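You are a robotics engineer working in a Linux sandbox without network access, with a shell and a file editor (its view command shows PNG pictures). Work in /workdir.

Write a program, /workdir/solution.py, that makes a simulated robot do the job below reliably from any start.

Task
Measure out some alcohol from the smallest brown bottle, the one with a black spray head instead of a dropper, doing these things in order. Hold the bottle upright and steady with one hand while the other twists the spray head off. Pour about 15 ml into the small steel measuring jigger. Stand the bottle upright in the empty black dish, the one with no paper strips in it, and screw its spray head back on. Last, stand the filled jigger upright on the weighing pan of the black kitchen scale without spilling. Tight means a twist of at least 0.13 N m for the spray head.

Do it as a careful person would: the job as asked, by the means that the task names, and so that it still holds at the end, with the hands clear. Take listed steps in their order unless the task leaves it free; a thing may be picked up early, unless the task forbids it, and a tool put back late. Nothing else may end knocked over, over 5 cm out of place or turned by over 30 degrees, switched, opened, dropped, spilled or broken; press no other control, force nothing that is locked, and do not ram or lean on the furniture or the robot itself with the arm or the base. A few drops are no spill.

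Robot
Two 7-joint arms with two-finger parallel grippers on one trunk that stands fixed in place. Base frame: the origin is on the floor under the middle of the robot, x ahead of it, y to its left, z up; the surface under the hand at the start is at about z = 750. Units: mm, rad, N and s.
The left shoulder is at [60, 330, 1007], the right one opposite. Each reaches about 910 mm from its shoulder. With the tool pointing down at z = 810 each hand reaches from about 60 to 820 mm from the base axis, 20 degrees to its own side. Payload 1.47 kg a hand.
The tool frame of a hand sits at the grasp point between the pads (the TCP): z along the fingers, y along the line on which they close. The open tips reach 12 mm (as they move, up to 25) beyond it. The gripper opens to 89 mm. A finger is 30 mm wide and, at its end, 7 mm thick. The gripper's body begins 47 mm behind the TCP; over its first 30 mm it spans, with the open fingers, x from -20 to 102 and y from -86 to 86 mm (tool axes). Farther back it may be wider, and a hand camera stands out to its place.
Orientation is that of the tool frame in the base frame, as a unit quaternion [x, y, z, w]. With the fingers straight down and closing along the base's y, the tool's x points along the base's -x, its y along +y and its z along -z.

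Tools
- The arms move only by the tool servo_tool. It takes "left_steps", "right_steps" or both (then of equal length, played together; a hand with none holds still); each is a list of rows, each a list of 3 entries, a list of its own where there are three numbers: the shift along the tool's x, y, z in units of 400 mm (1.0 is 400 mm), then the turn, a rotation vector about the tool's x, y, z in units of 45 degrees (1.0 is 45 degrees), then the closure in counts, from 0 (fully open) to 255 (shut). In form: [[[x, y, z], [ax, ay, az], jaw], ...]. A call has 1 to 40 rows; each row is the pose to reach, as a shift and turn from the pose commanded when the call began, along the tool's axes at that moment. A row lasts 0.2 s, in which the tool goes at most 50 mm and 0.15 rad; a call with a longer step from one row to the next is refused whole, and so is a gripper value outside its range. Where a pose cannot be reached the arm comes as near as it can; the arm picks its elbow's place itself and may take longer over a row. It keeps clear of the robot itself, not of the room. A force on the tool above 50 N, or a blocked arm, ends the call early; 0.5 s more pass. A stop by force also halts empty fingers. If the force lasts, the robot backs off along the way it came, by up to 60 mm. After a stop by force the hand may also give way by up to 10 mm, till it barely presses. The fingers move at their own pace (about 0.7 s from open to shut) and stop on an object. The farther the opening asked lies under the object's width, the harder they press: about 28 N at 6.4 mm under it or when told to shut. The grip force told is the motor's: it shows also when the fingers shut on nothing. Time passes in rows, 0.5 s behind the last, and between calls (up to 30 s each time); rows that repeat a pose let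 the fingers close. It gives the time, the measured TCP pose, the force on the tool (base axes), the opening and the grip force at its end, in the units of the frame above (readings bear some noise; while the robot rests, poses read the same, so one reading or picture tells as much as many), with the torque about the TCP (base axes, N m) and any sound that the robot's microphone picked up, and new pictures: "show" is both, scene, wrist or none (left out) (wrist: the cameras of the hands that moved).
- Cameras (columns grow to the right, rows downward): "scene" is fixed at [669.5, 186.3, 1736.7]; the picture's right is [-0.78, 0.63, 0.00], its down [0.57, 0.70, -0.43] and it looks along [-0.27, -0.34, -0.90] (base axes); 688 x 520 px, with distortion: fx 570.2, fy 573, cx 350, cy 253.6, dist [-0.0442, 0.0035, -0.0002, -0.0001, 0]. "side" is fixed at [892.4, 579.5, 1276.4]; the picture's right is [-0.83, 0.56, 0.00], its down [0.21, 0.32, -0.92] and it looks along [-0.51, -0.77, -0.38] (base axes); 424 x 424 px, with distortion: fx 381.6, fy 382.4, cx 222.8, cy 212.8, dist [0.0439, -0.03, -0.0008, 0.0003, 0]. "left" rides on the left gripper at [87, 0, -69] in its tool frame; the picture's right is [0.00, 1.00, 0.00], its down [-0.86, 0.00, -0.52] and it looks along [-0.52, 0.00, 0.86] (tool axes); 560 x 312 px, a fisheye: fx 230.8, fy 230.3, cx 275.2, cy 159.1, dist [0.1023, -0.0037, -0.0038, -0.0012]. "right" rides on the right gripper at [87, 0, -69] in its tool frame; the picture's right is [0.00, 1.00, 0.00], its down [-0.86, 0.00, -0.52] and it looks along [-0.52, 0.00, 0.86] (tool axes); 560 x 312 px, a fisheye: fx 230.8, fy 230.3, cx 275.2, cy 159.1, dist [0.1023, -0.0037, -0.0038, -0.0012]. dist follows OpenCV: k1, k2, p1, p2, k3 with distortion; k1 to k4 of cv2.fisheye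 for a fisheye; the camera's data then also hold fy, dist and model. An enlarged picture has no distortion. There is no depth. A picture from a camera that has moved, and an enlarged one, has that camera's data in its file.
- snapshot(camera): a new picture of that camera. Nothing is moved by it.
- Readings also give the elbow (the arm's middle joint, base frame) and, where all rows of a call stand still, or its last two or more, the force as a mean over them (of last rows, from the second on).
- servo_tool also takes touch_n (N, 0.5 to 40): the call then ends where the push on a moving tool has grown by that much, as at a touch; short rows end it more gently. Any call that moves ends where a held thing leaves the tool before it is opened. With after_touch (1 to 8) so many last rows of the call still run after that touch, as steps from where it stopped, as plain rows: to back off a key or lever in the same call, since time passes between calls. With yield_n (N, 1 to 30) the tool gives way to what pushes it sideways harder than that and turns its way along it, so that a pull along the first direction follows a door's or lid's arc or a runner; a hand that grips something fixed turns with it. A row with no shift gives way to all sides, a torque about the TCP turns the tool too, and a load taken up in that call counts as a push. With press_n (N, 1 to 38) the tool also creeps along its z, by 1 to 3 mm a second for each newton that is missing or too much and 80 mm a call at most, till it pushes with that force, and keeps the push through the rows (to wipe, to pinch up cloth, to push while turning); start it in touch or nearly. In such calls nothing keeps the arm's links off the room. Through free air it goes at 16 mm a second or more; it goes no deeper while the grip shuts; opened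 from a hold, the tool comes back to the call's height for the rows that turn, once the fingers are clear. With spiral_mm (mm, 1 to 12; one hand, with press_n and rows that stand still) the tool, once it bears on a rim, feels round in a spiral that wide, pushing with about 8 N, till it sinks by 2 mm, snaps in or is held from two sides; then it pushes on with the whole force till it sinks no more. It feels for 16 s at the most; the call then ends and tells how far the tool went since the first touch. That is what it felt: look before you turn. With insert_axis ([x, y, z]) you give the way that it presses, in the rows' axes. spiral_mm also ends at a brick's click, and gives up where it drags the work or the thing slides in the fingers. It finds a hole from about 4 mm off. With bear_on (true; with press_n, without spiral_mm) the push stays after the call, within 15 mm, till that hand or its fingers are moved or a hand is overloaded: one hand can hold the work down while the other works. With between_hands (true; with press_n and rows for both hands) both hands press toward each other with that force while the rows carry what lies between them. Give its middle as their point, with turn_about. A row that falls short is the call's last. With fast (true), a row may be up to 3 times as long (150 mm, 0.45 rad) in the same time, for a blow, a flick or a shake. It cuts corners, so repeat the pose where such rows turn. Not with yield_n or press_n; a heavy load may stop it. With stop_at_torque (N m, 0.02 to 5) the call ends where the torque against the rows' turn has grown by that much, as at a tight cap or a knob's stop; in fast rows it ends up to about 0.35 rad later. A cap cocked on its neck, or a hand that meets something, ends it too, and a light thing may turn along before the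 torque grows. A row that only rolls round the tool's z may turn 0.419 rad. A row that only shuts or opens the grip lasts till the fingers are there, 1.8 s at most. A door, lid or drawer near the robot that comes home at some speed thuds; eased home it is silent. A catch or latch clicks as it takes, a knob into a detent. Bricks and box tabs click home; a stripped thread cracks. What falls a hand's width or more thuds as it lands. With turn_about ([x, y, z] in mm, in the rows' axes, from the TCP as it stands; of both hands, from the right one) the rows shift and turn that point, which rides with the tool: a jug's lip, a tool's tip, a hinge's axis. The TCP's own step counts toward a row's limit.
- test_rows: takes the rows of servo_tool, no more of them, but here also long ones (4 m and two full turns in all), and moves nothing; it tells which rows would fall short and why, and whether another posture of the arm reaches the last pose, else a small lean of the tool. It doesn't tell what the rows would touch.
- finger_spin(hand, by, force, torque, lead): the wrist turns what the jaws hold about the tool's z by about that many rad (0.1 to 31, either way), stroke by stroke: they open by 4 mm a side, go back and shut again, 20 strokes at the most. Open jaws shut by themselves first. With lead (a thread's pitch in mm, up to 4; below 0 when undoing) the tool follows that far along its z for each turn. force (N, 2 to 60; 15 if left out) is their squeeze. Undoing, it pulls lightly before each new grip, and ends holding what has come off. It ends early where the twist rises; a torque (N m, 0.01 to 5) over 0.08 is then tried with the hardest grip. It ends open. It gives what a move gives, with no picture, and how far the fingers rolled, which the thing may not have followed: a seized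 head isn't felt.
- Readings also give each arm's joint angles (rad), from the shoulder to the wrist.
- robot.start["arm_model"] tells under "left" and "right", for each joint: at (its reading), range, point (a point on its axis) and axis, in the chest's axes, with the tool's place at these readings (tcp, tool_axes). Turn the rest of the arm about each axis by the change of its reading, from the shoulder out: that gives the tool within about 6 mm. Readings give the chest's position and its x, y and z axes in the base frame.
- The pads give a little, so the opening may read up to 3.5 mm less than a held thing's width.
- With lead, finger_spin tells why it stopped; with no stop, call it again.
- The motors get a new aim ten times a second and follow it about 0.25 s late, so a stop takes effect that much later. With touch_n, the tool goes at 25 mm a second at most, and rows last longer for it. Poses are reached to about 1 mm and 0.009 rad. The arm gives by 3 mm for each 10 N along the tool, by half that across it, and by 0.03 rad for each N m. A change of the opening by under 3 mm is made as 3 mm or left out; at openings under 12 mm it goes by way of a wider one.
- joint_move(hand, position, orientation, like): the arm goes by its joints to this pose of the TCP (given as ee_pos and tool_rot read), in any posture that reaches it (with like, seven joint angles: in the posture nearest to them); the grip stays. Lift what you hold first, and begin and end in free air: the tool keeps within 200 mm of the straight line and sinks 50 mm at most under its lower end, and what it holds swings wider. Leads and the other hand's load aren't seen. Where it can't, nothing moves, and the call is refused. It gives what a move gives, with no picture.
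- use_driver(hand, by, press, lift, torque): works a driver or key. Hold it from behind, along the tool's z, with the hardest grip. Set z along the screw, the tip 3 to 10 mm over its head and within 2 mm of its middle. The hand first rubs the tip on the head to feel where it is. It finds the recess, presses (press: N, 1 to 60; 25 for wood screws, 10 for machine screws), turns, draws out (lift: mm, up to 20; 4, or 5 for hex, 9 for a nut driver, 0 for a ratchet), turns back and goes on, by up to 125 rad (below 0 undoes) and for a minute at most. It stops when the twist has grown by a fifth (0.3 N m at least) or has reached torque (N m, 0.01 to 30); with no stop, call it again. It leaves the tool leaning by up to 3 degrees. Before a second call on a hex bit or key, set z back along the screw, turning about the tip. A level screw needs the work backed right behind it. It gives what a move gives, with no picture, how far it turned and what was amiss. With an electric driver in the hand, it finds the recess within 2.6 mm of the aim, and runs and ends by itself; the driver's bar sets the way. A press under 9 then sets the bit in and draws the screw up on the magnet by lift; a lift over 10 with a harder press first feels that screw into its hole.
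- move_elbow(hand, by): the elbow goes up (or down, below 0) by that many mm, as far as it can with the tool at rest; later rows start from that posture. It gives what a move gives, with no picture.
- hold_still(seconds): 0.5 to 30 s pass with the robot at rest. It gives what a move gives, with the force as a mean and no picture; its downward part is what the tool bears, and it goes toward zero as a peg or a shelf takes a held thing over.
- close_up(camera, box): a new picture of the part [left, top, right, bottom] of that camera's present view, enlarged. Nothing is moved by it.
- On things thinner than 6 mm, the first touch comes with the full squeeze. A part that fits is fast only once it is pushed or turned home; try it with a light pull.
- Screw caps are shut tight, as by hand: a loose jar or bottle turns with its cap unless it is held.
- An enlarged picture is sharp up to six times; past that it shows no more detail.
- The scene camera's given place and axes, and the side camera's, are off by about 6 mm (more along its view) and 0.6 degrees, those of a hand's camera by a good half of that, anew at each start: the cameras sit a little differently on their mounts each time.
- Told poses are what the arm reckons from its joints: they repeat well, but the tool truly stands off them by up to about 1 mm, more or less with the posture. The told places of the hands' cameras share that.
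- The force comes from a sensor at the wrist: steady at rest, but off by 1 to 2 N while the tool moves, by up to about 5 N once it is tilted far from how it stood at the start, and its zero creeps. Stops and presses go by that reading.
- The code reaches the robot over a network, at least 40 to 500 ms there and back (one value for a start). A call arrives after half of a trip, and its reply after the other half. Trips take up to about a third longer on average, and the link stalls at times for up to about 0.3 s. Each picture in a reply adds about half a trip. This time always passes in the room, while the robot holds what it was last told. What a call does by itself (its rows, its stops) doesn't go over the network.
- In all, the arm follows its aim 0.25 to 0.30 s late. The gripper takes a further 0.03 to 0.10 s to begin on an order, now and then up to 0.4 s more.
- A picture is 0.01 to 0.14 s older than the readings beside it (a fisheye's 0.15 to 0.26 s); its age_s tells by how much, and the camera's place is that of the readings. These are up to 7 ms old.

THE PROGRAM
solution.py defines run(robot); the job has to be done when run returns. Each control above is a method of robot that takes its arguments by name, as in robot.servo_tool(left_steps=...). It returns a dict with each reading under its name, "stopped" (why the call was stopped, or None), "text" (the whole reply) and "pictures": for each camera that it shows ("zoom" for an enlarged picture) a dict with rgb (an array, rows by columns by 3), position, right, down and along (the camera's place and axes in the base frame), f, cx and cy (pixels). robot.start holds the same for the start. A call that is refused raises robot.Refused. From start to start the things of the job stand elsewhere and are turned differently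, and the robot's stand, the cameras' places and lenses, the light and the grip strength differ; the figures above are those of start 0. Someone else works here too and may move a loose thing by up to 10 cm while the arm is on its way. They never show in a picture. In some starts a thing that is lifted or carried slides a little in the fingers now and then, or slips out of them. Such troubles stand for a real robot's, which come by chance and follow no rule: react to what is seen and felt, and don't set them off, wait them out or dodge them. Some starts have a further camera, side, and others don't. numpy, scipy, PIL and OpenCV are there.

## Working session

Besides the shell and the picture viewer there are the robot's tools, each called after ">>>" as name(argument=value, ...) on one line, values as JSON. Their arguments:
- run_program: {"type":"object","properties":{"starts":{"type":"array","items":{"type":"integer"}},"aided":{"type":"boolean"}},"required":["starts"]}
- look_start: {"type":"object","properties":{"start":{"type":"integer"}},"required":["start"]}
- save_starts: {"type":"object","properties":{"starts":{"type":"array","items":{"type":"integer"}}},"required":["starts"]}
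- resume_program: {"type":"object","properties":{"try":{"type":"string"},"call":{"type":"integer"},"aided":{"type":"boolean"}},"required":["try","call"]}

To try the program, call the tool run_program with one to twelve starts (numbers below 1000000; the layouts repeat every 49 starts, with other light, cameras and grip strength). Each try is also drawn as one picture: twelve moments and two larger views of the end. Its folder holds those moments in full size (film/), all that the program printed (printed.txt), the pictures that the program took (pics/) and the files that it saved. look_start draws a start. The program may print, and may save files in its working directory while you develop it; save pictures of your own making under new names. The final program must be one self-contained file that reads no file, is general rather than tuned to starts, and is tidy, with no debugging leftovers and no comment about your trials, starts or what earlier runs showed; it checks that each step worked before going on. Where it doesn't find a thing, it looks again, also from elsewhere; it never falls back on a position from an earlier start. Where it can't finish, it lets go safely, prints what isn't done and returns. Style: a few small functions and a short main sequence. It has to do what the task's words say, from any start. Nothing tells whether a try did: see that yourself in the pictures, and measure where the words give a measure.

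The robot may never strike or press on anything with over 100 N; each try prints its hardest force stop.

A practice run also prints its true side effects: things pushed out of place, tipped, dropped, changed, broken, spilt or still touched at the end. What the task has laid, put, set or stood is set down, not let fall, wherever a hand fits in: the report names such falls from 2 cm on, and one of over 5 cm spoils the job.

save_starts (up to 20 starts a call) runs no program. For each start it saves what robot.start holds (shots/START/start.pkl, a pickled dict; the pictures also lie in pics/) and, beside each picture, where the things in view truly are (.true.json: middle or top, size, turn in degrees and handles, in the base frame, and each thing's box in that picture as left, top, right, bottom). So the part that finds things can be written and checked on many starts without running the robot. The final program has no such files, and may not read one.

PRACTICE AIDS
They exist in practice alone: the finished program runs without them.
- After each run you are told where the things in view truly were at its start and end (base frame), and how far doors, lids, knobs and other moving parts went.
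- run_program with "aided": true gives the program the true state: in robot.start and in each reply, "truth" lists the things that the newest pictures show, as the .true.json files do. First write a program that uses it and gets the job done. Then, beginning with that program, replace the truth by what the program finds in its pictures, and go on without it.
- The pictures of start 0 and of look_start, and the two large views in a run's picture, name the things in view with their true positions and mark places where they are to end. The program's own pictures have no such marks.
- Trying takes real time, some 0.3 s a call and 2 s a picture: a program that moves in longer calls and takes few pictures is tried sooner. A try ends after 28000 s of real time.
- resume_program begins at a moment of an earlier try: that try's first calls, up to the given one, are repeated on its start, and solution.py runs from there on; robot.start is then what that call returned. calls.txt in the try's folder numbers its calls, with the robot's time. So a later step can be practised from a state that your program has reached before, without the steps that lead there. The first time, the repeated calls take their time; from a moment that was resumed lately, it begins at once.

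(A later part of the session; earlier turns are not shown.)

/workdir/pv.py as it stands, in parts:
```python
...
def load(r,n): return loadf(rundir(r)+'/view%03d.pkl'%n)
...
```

```bash
cd /workdir && cat src/f_job.py
```

```text
# ---------------------------------------------------------------- taking and setting down

def scatter(middle, spread, seed):
    """Trial headings about a middle one, and a small cost for leaving it."""
    off = np.random.default_rng(seed).uniform(-1, 1, 2000)
    return middle + spread * off, 0.3 * off ** 2


def put_paths(scene, arm, kind, place):
    """Trial paths that set a held thing down, and their costs."""
    heading, cost = scatter(arm.bearing(place), 90, 1)
    high, near, there = approach(kind, place, heading)
    return [grasp(kind, place, heading, CARRY, 30), near, there, near, high], cost + scene.clutter(place, heading) / 2


def plan_grasp(scene, grip, place, arms, onward):
    """Cost, arm, heading and posture of the grasp that best suits the paths which onward(arm, headings) gives."""
    plans, half_turns = [], np.random.default_rng(2).integers(-2, 3, 2000)
    for arm in arms:
        middle, spread = {'fallen bottle': (place[3] + 180 * half_turns, 35),
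                          'raise': (place[3] + 360 * (half_turns // 2), 5)}.get(grip, (arm.bearing(place), 60))
        heading, cost = scatter(middle, spread, 3)
        keys, more = onward(arm, heading)
        cost, best, angles = arm.plan([*approach(grip, place, heading), grasp(grip, place, heading, CARRY), *keys],
                                      scene.obstacles(GRIP[grip].thing), cost + more + scene.clutter(place, heading))
        plans.append((cost, arm, heading[best], angles))
    note('plan', grip, place, [(c, a.side, h) for c, a, h, _ in plans])
    return min(plans, key=lambda plan: plan[0], default=(np.inf, None, 0, None))


def take(scene, grip, arms, onward):
    """Grasp a thing, looking at it on the way in. Gives the arm that holds it, or None if it has to be tried anew."""
    kind = GRIP[grip].thing
    cost, arm, heading, angles = plan_grasp(scene, grip, scene.places[kind], arms, onward)
    if np.isinf(cost):
        raise Failed(f'cannot reach the {kind}')
    high, near, _ = approach(grip, scene.places[kind], heading)
    scene.other(arm).park()
    arm.enter(high, angles)
    moved = scene.sight(arm, kind)
    if moved < 25:
        arm.move(near)
        moved = scene.sight(arm, kind)
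    if moved < 20:
        arm.grip(GRIP[grip].opening)
        arm.move(grasp(grip, scene.places[kind], heading, 20, 60), grasp(grip, scene.places[kind], heading), step=20)
        arm.grip(0)
        if arm.holds(grip):
            return arm
        arm.grip(90)
        arm.move(near, step=20)
    arm.move(high)
    if np.isinf(moved):
        scene.search(kind)


def set_down(scene, arm, kind, onto):
    """Bring the held thing to where it is to go, look at that place, and lower the thing till it stands."""
    for _ in range(3):
        keys, extra = put_paths(scene, arm, kind, scene.stand(onto))
        cost, best, _ = arm.plan([key[:200] for key in keys], scene.obstacles(kind), extra[:200], free=False)
        note('put', kind, scene.stand(onto), cost, keys[0][best])
        if np.isinf(cost):
            raise Failed(f'no way to set the {kind} down')
        arm.move(keys[0][best], step=25, turn=5)
        if not isinstance(onto, str):
            break
        arm.move(keys[1][best], step=20)
        if not 25 < scene.sight(arm, onto) < np.inf:
            break
        arm.move(keys[0][best], step=20)
    place, heading = scene.stand(onto), keys[0][best, 3]
    arm.move(grasp(kind, place, heading, 55), grasp(kind, place, heading, 22), step=15)
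    if not arm.move(grasp(kind, place, heading, -8), step=2, touch_n=3):
        raise Failed(f'the {kind} did not come to stand')
    scene.places[kind] = place


def let_go(scene, arm, kind):
    """Open the hand and draw back; tells whether the thing is then seen where it was put."""
    high, near, _ = approach(kind, scene.places[kind], arm.pose()[3])
    arm.grip(GRIP[kind].opening)
    arm.move(near, step=20)
    arm.grip(90)
    moved = scene.sight(arm, kind)
    arm.move(high)
    return moved < 20


def recover(scene, arm, kind):
    """Get the hand clear of a thing that has slipped out of it, and find the thing."""
    pose = arm.pose()
    arm.grip(90)
    arm.move(pose + [*(30 * UP - 70 * pointing(*pose[3:])), 0, 0], [*pose[:2], TABLE + 260, *pose[3:]], step=20)
    scene.places[kind] = pose[:4]
    scene.search(kind)


def carry(scene, kind, onto):
    """Take a thing and stand it elsewhere. A toppled bottle is fetched into easy reach and raised on the way."""
    for _ in range(8):
        grip, held, target = kind, kind, onto
        if kind not in scene.places:
            grip = 'raise'
            if np.isinf(plan_grasp(scene, grip, scene.places['fallen bottle'], scene.arms,
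                                   lambda arm, _: put_paths(scene, arm, held, target))[0]):
                grip = held = 'fallen bottle'
                target = next(scene.free_spots(held))
        arm = take(scene, grip, scene.arms, lambda arm, _: put_paths(scene, arm, held, scene.stand(target)))
        if not arm:
            continue
        try:
            del scene.places[GRIP[grip].thing]
            arm.shift(UP * CARRY, step=8)
            set_down(scene, arm, held, target)
        except Slipped:
            recover(scene, arm, held)
            continue
        if not let_go(scene, arm, held):
            scene.search(held)
        elif held == kind:
            return
    raise Failed(f'could not carry the {kind}')


# ---------------------------------------------------------------- the steps of the job

PROBES = [np.array([*(far * pointing(turn, 0)), 0]) for far, count in ((0, 1), (3.5, 6), (7, 9))
          for turn in np.arange(count) * 360 / count]


def twist_path(place, heading):
    return [grasp('head', place, heading + turn, up) for turn, up in ((0, 150), (STROKE, 0), (-STROKE, 0), (0, 150))]


def pouring_plan(scene, bottle):
    """The hands that may hold a bottle standing there, while the other reaches its head, and their onward paths."""
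    def twists(arm, place):
        return np.isfinite(arm.plan(twist_path(place, scatter(arm.bearing(place), 180, 4)[0][:200]))[0])

    def onward(arm, heading):
        keys, cost = put_paths(scene, arm, 'bottle', scene.stand('dish'))
        return [*(pouring(scene.places['jigger'], heading, tilt) for tilt in (0, 45, 75, 105, 75, 45, 0)), *keys], cost
    return [scene.other(arm) for arm in scene.arms if twists(arm, bottle) and twists(arm, scene.stand('dish'))], onward


def lay_out(scene):
    """Bring the jigger and the shut bottle to where both hands can work on them."""
    carry(scene, 'jigger', next(scene.free_spots('jigger')))
    spots = list(scene.free_spots('bottle'))
    costs = [plan_grasp(scene, 'bottle', spot, *pouring_plan(scene, spot))[0] + 0.15 * rank for rank, spot in enumerate(spots)]
    carry(scene, 'bottle', spots[np.argmin(costs)])


def hold_bottle(scene):
    for _ in range(4):
        holder = take(scene, 'bottle', *pouring_plan(scene, scene.places['bottle']))
        if holder:
            return holder
    raise Failed('could not take hold of the bottle')


def unscrew(scene, holder):
    twister, heading, place = scene.other(holder), holder.pose()[3], scene.places['bottle']
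    twister.travel(*twist_path(place, heading))
    twister.grip(GRIP['head'].opening)
    twister.move(grasp('head', place, heading - STROKE, 30), grasp('head', place, heading - STROKE), step=15)
    for stroke in range(12):
        twister.grip(0)
        if not twister.holds('head'):
            raise Failed('missed the spray head')
        twister.move(grasp('head', place, heading + STROKE, 0.7 * (stroke + 1)))
        if stroke >= 4 and not twister.shift(UP * 12, step=1.5, touch_n=3):
            break
        twister.grip(32)
        twister.move(grasp('head', place, heading - STROKE, 0.7 * (stroke + 1)))
    else:
        raise Failed('the spray head does not come off')
    twister.move(grasp('head', place, heading, 30), step=10)
    twister.move(grasp('head', place, heading, 150), step=10)
    find_neck(scene, holder)
    twister.park()


def pour(scene, holder):
    jigger, heading = scene.places['jigger'], holder.pose()[3]
    holder.shift(UP * CARRY, step=15)
    holder.move(pouring(jigger, heading, 0) + [0, 0, 10, 0, 0], step=25)
    holder.move(pouring(jigger, heading, 50) + [0, 0, 25, 0, 0], turn=5)
    scene.sight(holder, 'jigger')
    jigger = scene.places['jigger']
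    for tilt in np.arange(59, 112, 1.5):
        holder.move(pouring(jigger, heading, tilt), step=15, turn=2)
        volume = measure(holder.zoom(jigger[:3] + UP * 75, 36), jigger)
        note('pour', tilt, volume)
        if volume > 14:
            break
    holder.move(*(pouring(jigger, heading, back) for back in (tilt - 8, 60, 45)))
    holder.move(pouring(jigger, heading, 0))


def find_neck(scene, holder):
    place = scene.places['bottle']
    view = holder.zoom(place[:3] + UP * 80, 25)
    score, seen = fit(NECK, [view], place, [10, 10, 0, 0], [1, 0.3])
    note('neck', 'bottle', score, seen, place, pictures=[view])
    return seen if score > 0.4 else place


def thread_tube(twister, place, heading):
    """Lower the dip tube into the neck; it is bent, so its tip may have to be tried a little to the side."""
    for offset in PROBES:
        twister.move(grasp('head', place + offset, heading, 82), step=15)
        if not twister.move(grasp('head', place + offset, heading, 50), grasp('head', place, heading, 35),
                            grasp('head', place, heading, 22), step=3, touch_n=3):
            return
        twister.shift(UP * 12)
    raise Failed('the dip tube does not go into the bottle')


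def seat_collar(twister, place, heading):
    """Feel round the neck's rim till the collar sinks onto the thread."""
    for offset in PROBES[:7]:
        twister.move(grasp('head', place + offset, heading, 21), step=5)
        twister.move(grasp('head', place + offset, heading, -3), step=1.5, touch_n=3)
        rim = twister.pose()[2]
        if rim < grasp('head', place, heading, 5)[2]:
            return
        twister.stay(press_n=5, spiral_mm=3)
        if twister.pose()[2] < rim - 5:
            return
        twister.shift(UP * 8)
    raise Failed('the spray head does not sit on the neck')


def screw_on(scene, holder):
    twister, heading = scene.other(holder), holder.pose()[3]
    holder.grip(46)
    holder.grip(0)
    place = find_neck(scene, holder)
    twister.travel(*twist_path(place, heading))
    thread_tube(twister, place, heading)
    seat_collar(twister, place, heading + STROKE)
    place[:2], turned = twister.pose()[:2], 0
    scene.places['bottle'] = place
    for stroke in range(10):
        tight = twister.move(twister.pose(heading) + [0, 0, -0.5, -2 * STROKE, 0], turn=4, stop_at_torque=0.3)
        turned += heading + STROKE - twister.pose(heading)[3]
        twister.grip(32)
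        if tight:
            break
        twister.move(grasp('head', place, heading + STROKE, 1.5))
        twister.grip(0)
    note('turned', turned, tight)
    twister.grip(45)
    twister.shift(UP * 150)
    twister.grip(90)
    twister.park()


def run(robot):
    scene = Scene(robot)
    scene.survey()
    lay_out(scene)
    holder = hold_bottle(scene)
    unscrew(scene, holder)
    pour(scene, holder)
    set_down(scene, holder, 'bottle', 'dish')
    screw_on(scene, holder)
    note('in dish', let_go(scene, holder, 'bottle'))
    carry(scene, 'jigger', 'scale')
    for arm in scene.arms:
        arm.park()
```

```bash
cd /workdir; cat pv.py; cat lg.py; cat exp.sh; cat body.py | head -50; cat src/y_exp.txt; ls runs | tail -50
```

```text
"""saved views: load(run,n); python pv.py 30_0 v1 v2 ... -> v/a.png"""
import glob,pickle,sys,os
exec(''.join(open(f).read() for f in sorted(glob.glob('/workdir/src/[a-f]_*.py'))))
def note(*a,**k): pass
np.set_printoptions(precision=2,suppress=True,linewidth=200)
def rundir(r): return glob.glob('/workdir/runs/%03d_start%s'%(int(r.split('_')[0]),r.split('_')[1]))[0]
def loadf(f):
    w,t,p=pickle.load(open(f,'rb')); return w,t,[View(a,b) for a,b in p]
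def load(r,n): return loadf(rundir(r)+'/view%03d.pkl'%n)
def allviews(runs,word):
    for r in runs:
        for d in sorted(glob.glob('/workdir/runs/%03d_*'%r),key=lambda d:int(d.split('start')[1])):
            for f in sorted(glob.glob(d+'/view*.pkl')):
                w,t,v=loadf(f)
                if w[0]==word: yield '%d_%s:%d'%(r,d.split('start')[1],int(f[-7:-4])),w,t,v
def draw(view,outline=None,place=None,label='',w=390):
    im=np.ascontiguousarray(view.picture['rgb'][:,:,::-1]); s=w/im.shape[1]; im=cv2.resize(im,None,fx=s,fy=s,interpolation=cv2.INTER_AREA)
    if outline is not None:
        for r,c in zip(*view.project(outline(place[None],view.eye)[0][0])): cv2.circle(im,(int((c+.5)*s),int((r+.5)*s)),1,(0,255,0),-1)
    cv2.putText(im,label,(4,14),0,0.45,(255,255,0),1); return im
def sheet(ims,cols=4,out='/workdir/v/a.png'):
    rows=[]
    for i in range(0,len(ims),cols):
        r=ims[i:i+cols]; h=max(x.shape[0] for x in r); r=[np.pad(x,((0,h-x.shape[0]),(0,0),(0,0))) for x in r]
        rows.append(np.hstack(r+[r[0]*0]*(cols-len(r))))
    cv2.imwrite(out,np.vstack(rows))
if __name__=='__main__':
    ims=[]
    for a in sys.argv[1:]:
        if '_' in a: r=a; continue
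        w,t,vs=load(r,int(a))
        for v in vs:
            o=(OUTLINE[w[1]],w[3]) if w[0]=='fine' else (NECK,w[3]) if w[0]=='neck' else (None,None)
            ims.append(draw(v,*o,f'{r}:{a} '+' '.join(x if isinstance(x,str) else f'{x:.2f}' for x in w[:3] if not isinstance(x,np.ndarray))))
    sheet(ims)
import sys,re,glob
d=sorted(glob.glob('/workdir/runs/%03d_*'%int(sys.argv[1].split('_')[0])+(('t'+sys.argv[1].split('_')[1]) if '_' in sys.argv[1] else '')))[0]
a,b=(int(sys.argv[2]),int(sys.argv[3])) if len(sys.argv)>3 else (0,9999)
n=0
for l in open(d+'/log.txt'):
    if l[0]!='#': n=int(l.split()[0])
    if not a<=n<=b: continue
    l=l.rstrip()
    if 'None' in l[:12] and '[' not in l: continue
    if 'q' not in sys.argv: l=re.sub(r' q \[.*?\]','',l)
    l=re.sub(r'stopped in row \d+ \(\w+ hand\): (.{0,22})[^\[]*?(  |$)',r'STOP \1 ',l)
    print(re.sub(r' +',' ',l).replace('[ ','[').replace(', ',',').replace('servo ',''))
cd /workdir; cat src/[a-y]_*.py src/y_exp.txt body.py src/z_dev.py > solution.py
START=0
def collar(place,heading,up,ahead=0,tilt=0):
    foot=place[:3]+UP*(69+up)+ahead*pointing(heading,0)-69*pointing(heading,tilt-90)
    return grasp('head',foot,heading,tilt=tilt)
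def run(robot):
    scene=resumed(robot); h,a=scene.arms; hd=-29.3
    f,s=pointing(hd,0),pointing(hd+90,0)
    for r,tilt,press in ((3,0,5),(3,3,5),(2,0,5)):
      for off in ([0,0],[1.5,0],[0,-1.5],[-1,1],[-1.5,0],[0,1.5],[1,-1],[1,1],[-1,-1]):
        P=np.array([*TRUE['bottle'][:2],755.,0])
        place=P+[*(off[0]*f+off[1]*s),0]
        a.move(collar(place,hd,15,0,tilt),step=5)
        a.move(collar(place,hd,6,0,tilt),step=1.5,touch_n=3)
        up=a.pose()[2]-848; t=a.state['t']
        if up>8: a.call('servo_tool',right_steps=[[[0,0,0],[0,0,0],255]]*3,press_n=press,spiral_mm=r)
        note('DONE',r,tilt,off,up,a.pose()[:3]-P[:3]-[0,0,93],a.state['t']-t,a.read('ft_force'),'bottle',TRUE['head'],(a.state['stopped'] or '')[:60])
        a.shift(UP*(866-a.pose()[2]),step=4,touch_n=20)
def resumed(robot):
    import pickle
    old = pickle.load(open('/workdir/shots/%d/start.pkl' % START, 'rb'))
    now, robot.start = robot.start, old
    scene = Scene(robot)
    for a in scene.arms:
        a.state = now; a.jaw = 255 if a.read('gripper_force') > 5 else float(np.clip(255 * (1 - a.read('opening') / 88.8), 0, 255))
    for k, v in TRUE.items():
        if k in SIZE: scene.places[k] = np.array([v[0], v[1], v[2], 0.])
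    return scene
003_start0
004_start0
005_start0
006_start18
007_start18
008_start18
009_start18
010_start18
011_start18
012_start18
013_start18
014_start18
015_start0
015_start1
015_start21
016_start0
017_start0
018_start0
019_start0
020_start0
021_start0
022_start0
023_start0
024_start0
025_start0
026_start0
027_start0
028_start0
029_start0
029_start1
029_start2
029_start3
029_start4
029_start5
030_start0
030_start1
031_start1
031_start2
031_start3
031_start4
031_start5
031_start6
```

View /workdir/start0/pics/000_scene.png

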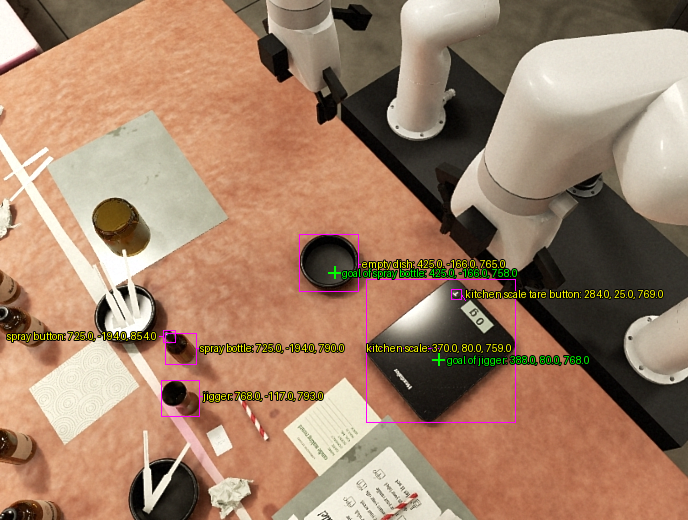

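```bash
cd /workdir && cp -r src src_old31 && ls runs/031_start2 && tail -12 runs/031_start2/log.txt | cut -c1-260; python - <<'E'
import json,glob
print(json.dumps(json.load(open(glob.glob('/workdir/shots/2/pics/*scene.true.json')[0])))[:2500])
E
```

```text
calls.txt
film
film.png
log.txt
pics
printed.txt
solution.py
view001.pkl
view002.pkl
view003.pkl
view004.pkl
view005.pkl
view006.pkl
view007.pkl
view008.pkl
view009.pkl
view010.pkl
view011.pkl
view012.pkl
view013.pkl
view014.pkl
view015.pkl
76 167.4 r servo [ 435.1 -168.2  847.   -37.3   90. ] F [0.1 0.3 0.1] Tz 0.01 w 31.6 q [-1.6  0.   2.   2.4 -0.   0.7  1.1]  
77 170.1 r servo [ 435.4 -167.6  846.7 -107.2   89.8] F [0.  0.1 0.1] Tz 0.01 w 31.6 q [-1.5  0.   1.9  2.4 -0.   0.7  2.3]  
78 171.4 r servo [ 435.  -167.6  846.7 -107.2   89.8] F [-1.7  0.5  0.5] Tz 0.01 w 22.0 q [-1.5  0.   1.9  2.4 -0.   0.7  2.3]   bottle[435, -167, 751, 0, -102] head[435, -167, 764, 0, -113]
79 174.2 r servo [ 435.2 -167.6  846.6  -36.8   89.9] F [-1.6 -0.1  0. ] Tz 0.01 w 22.0 q [-1.5  0.   1.9  2.4 -0.   0.7  1.1]   bottle[434, -167, 751, 0, -102] head[435, -167, 764, 0, -43]
80 176.9 r servo [ 435.9 -167.6  858.8  -37.    89.7] F [0.  0.1 0. ] Tz 0.01 w 22.0 q [-1.6  0.1  2.   2.4 -0.1  0.8  1.1]   bottle[434, -167, 751, 0, -103] head[436, -167, 776, 0, -43]
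81 178.9 r servo [ 435.3 -167.2  873.4  -71.8   90. ] F [ 0.   0.  -0.2] Tz 0.01 w 22.0 q [-1.7  0.1  2.1  2.4 -0.2  0.8  1.8]   head[435, -166, 791, 0, -78]
82 182.2 r servo [ 434.9 -168.4  992.7  -72.2   90.2] F [-0.1  0.1 -0.2] Tz 0.01 w 22.0 q [-1.8  0.4  2.3  2.2 -0.3  1.2  1.9]   head[435, -168, 910, 1, -78]
83 None l close 
# neck bottle 0.88 [ 432.9 -166.9  750.     0. ] [ 435.2 -167.6  750.     0. ] | true [434, -167, 751, 0, -103] v15
84 186.1 r joint [ 400.2 -520.5 1100.    39.8   65.1] F [0.  0.3 0.2] Tz 0.0 w 21.6 q [-2.1  1.4  2.3  2.1 -0.8  1.7 -0.4]   head[417, -504, 918, 29, 40]
85 186.8 l servo [ 432.4 -161.4  795.5  -72.1   15.1] F [-1.4 -1.  -0.2] Tz 0.28 w 37.2 q [ 1.3  0.7 -0.5  2.2  2.7  1.1 -2.7] stopped in row 1 (right hand): the held thing left the tool; the comma heard  bottle[434, -167, 754, 0, -103] head[407, -516, 748, 90
# FAILED the left hand lost what it held
{"time_s": 0.0, "things": [{"name": "spray bottle", "centre": [725.0, -144.0, 790.0], "size": [38.0, 38.0, 80.0], "yaw": -50.0, "tilt": 0, "foot_top_z": [750.0, 830.0], "box": [393, 133, 409, 152]}, {"name": "jigger", "centre": [723.0, 97.0, 793.0], "size": [40.0, 40.0, 85.0], "yaw": -90.0, "tilt": 0, "foot_top_z": [750.0, 835.0], "box": [300, 130, 318, 154]}, {"name": "empty dish", "centre": [260.0, -138.0, 765.0], "size": [103.0, 103.0, 30.0], "yaw": -125.0, "tilt": 0, "foot_top_z": [750.0, 780.0], "box": [378, 298, 419, 339]}, {"name": "kitchen scale pan", "top": [388.0, 130.0, 768.0], "size": [146.0, 140.0], "yaw": -90.0}, {"name": "kitchen scale", "centre": [370.0, 130.0, 759.0], "size": [170.0, 220.0, 18.0], "yaw": -90.0, "tilt": 0, "foot_top_z": [750.0, 768.0], "box": [266, 236, 330, 318]}, {"name": "kitchen scale tare button", "centre": [284.0, 75.0, 769.0], "handles": [[284.0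, 75.0, 771.0]], "moves": "slides", "axis": [0.0, 0.0, -1.0], "now": -0.0, "shut_open": [0.0, 2.0], "box": [315, 306, 321, 313]}, {"name": "record card", "centre": [598.0, 114.0, 751.0], "size": [95.0, 135.0, 0.0], "yaw": -88.0, "tilt": 1, "foot_top_z": [750.0, 751.0], "box": [286, 167, 323, 218]}, {"name": "paper straw", "centre": [611.0, 279.0, 756.0], "size": [102.0, 7.0, 7.0], "yaw": 177.0, "tilt": 0, "foot_top_z": [752.0, 760.0], "box": [241, 168, 246, 206]}]}
```

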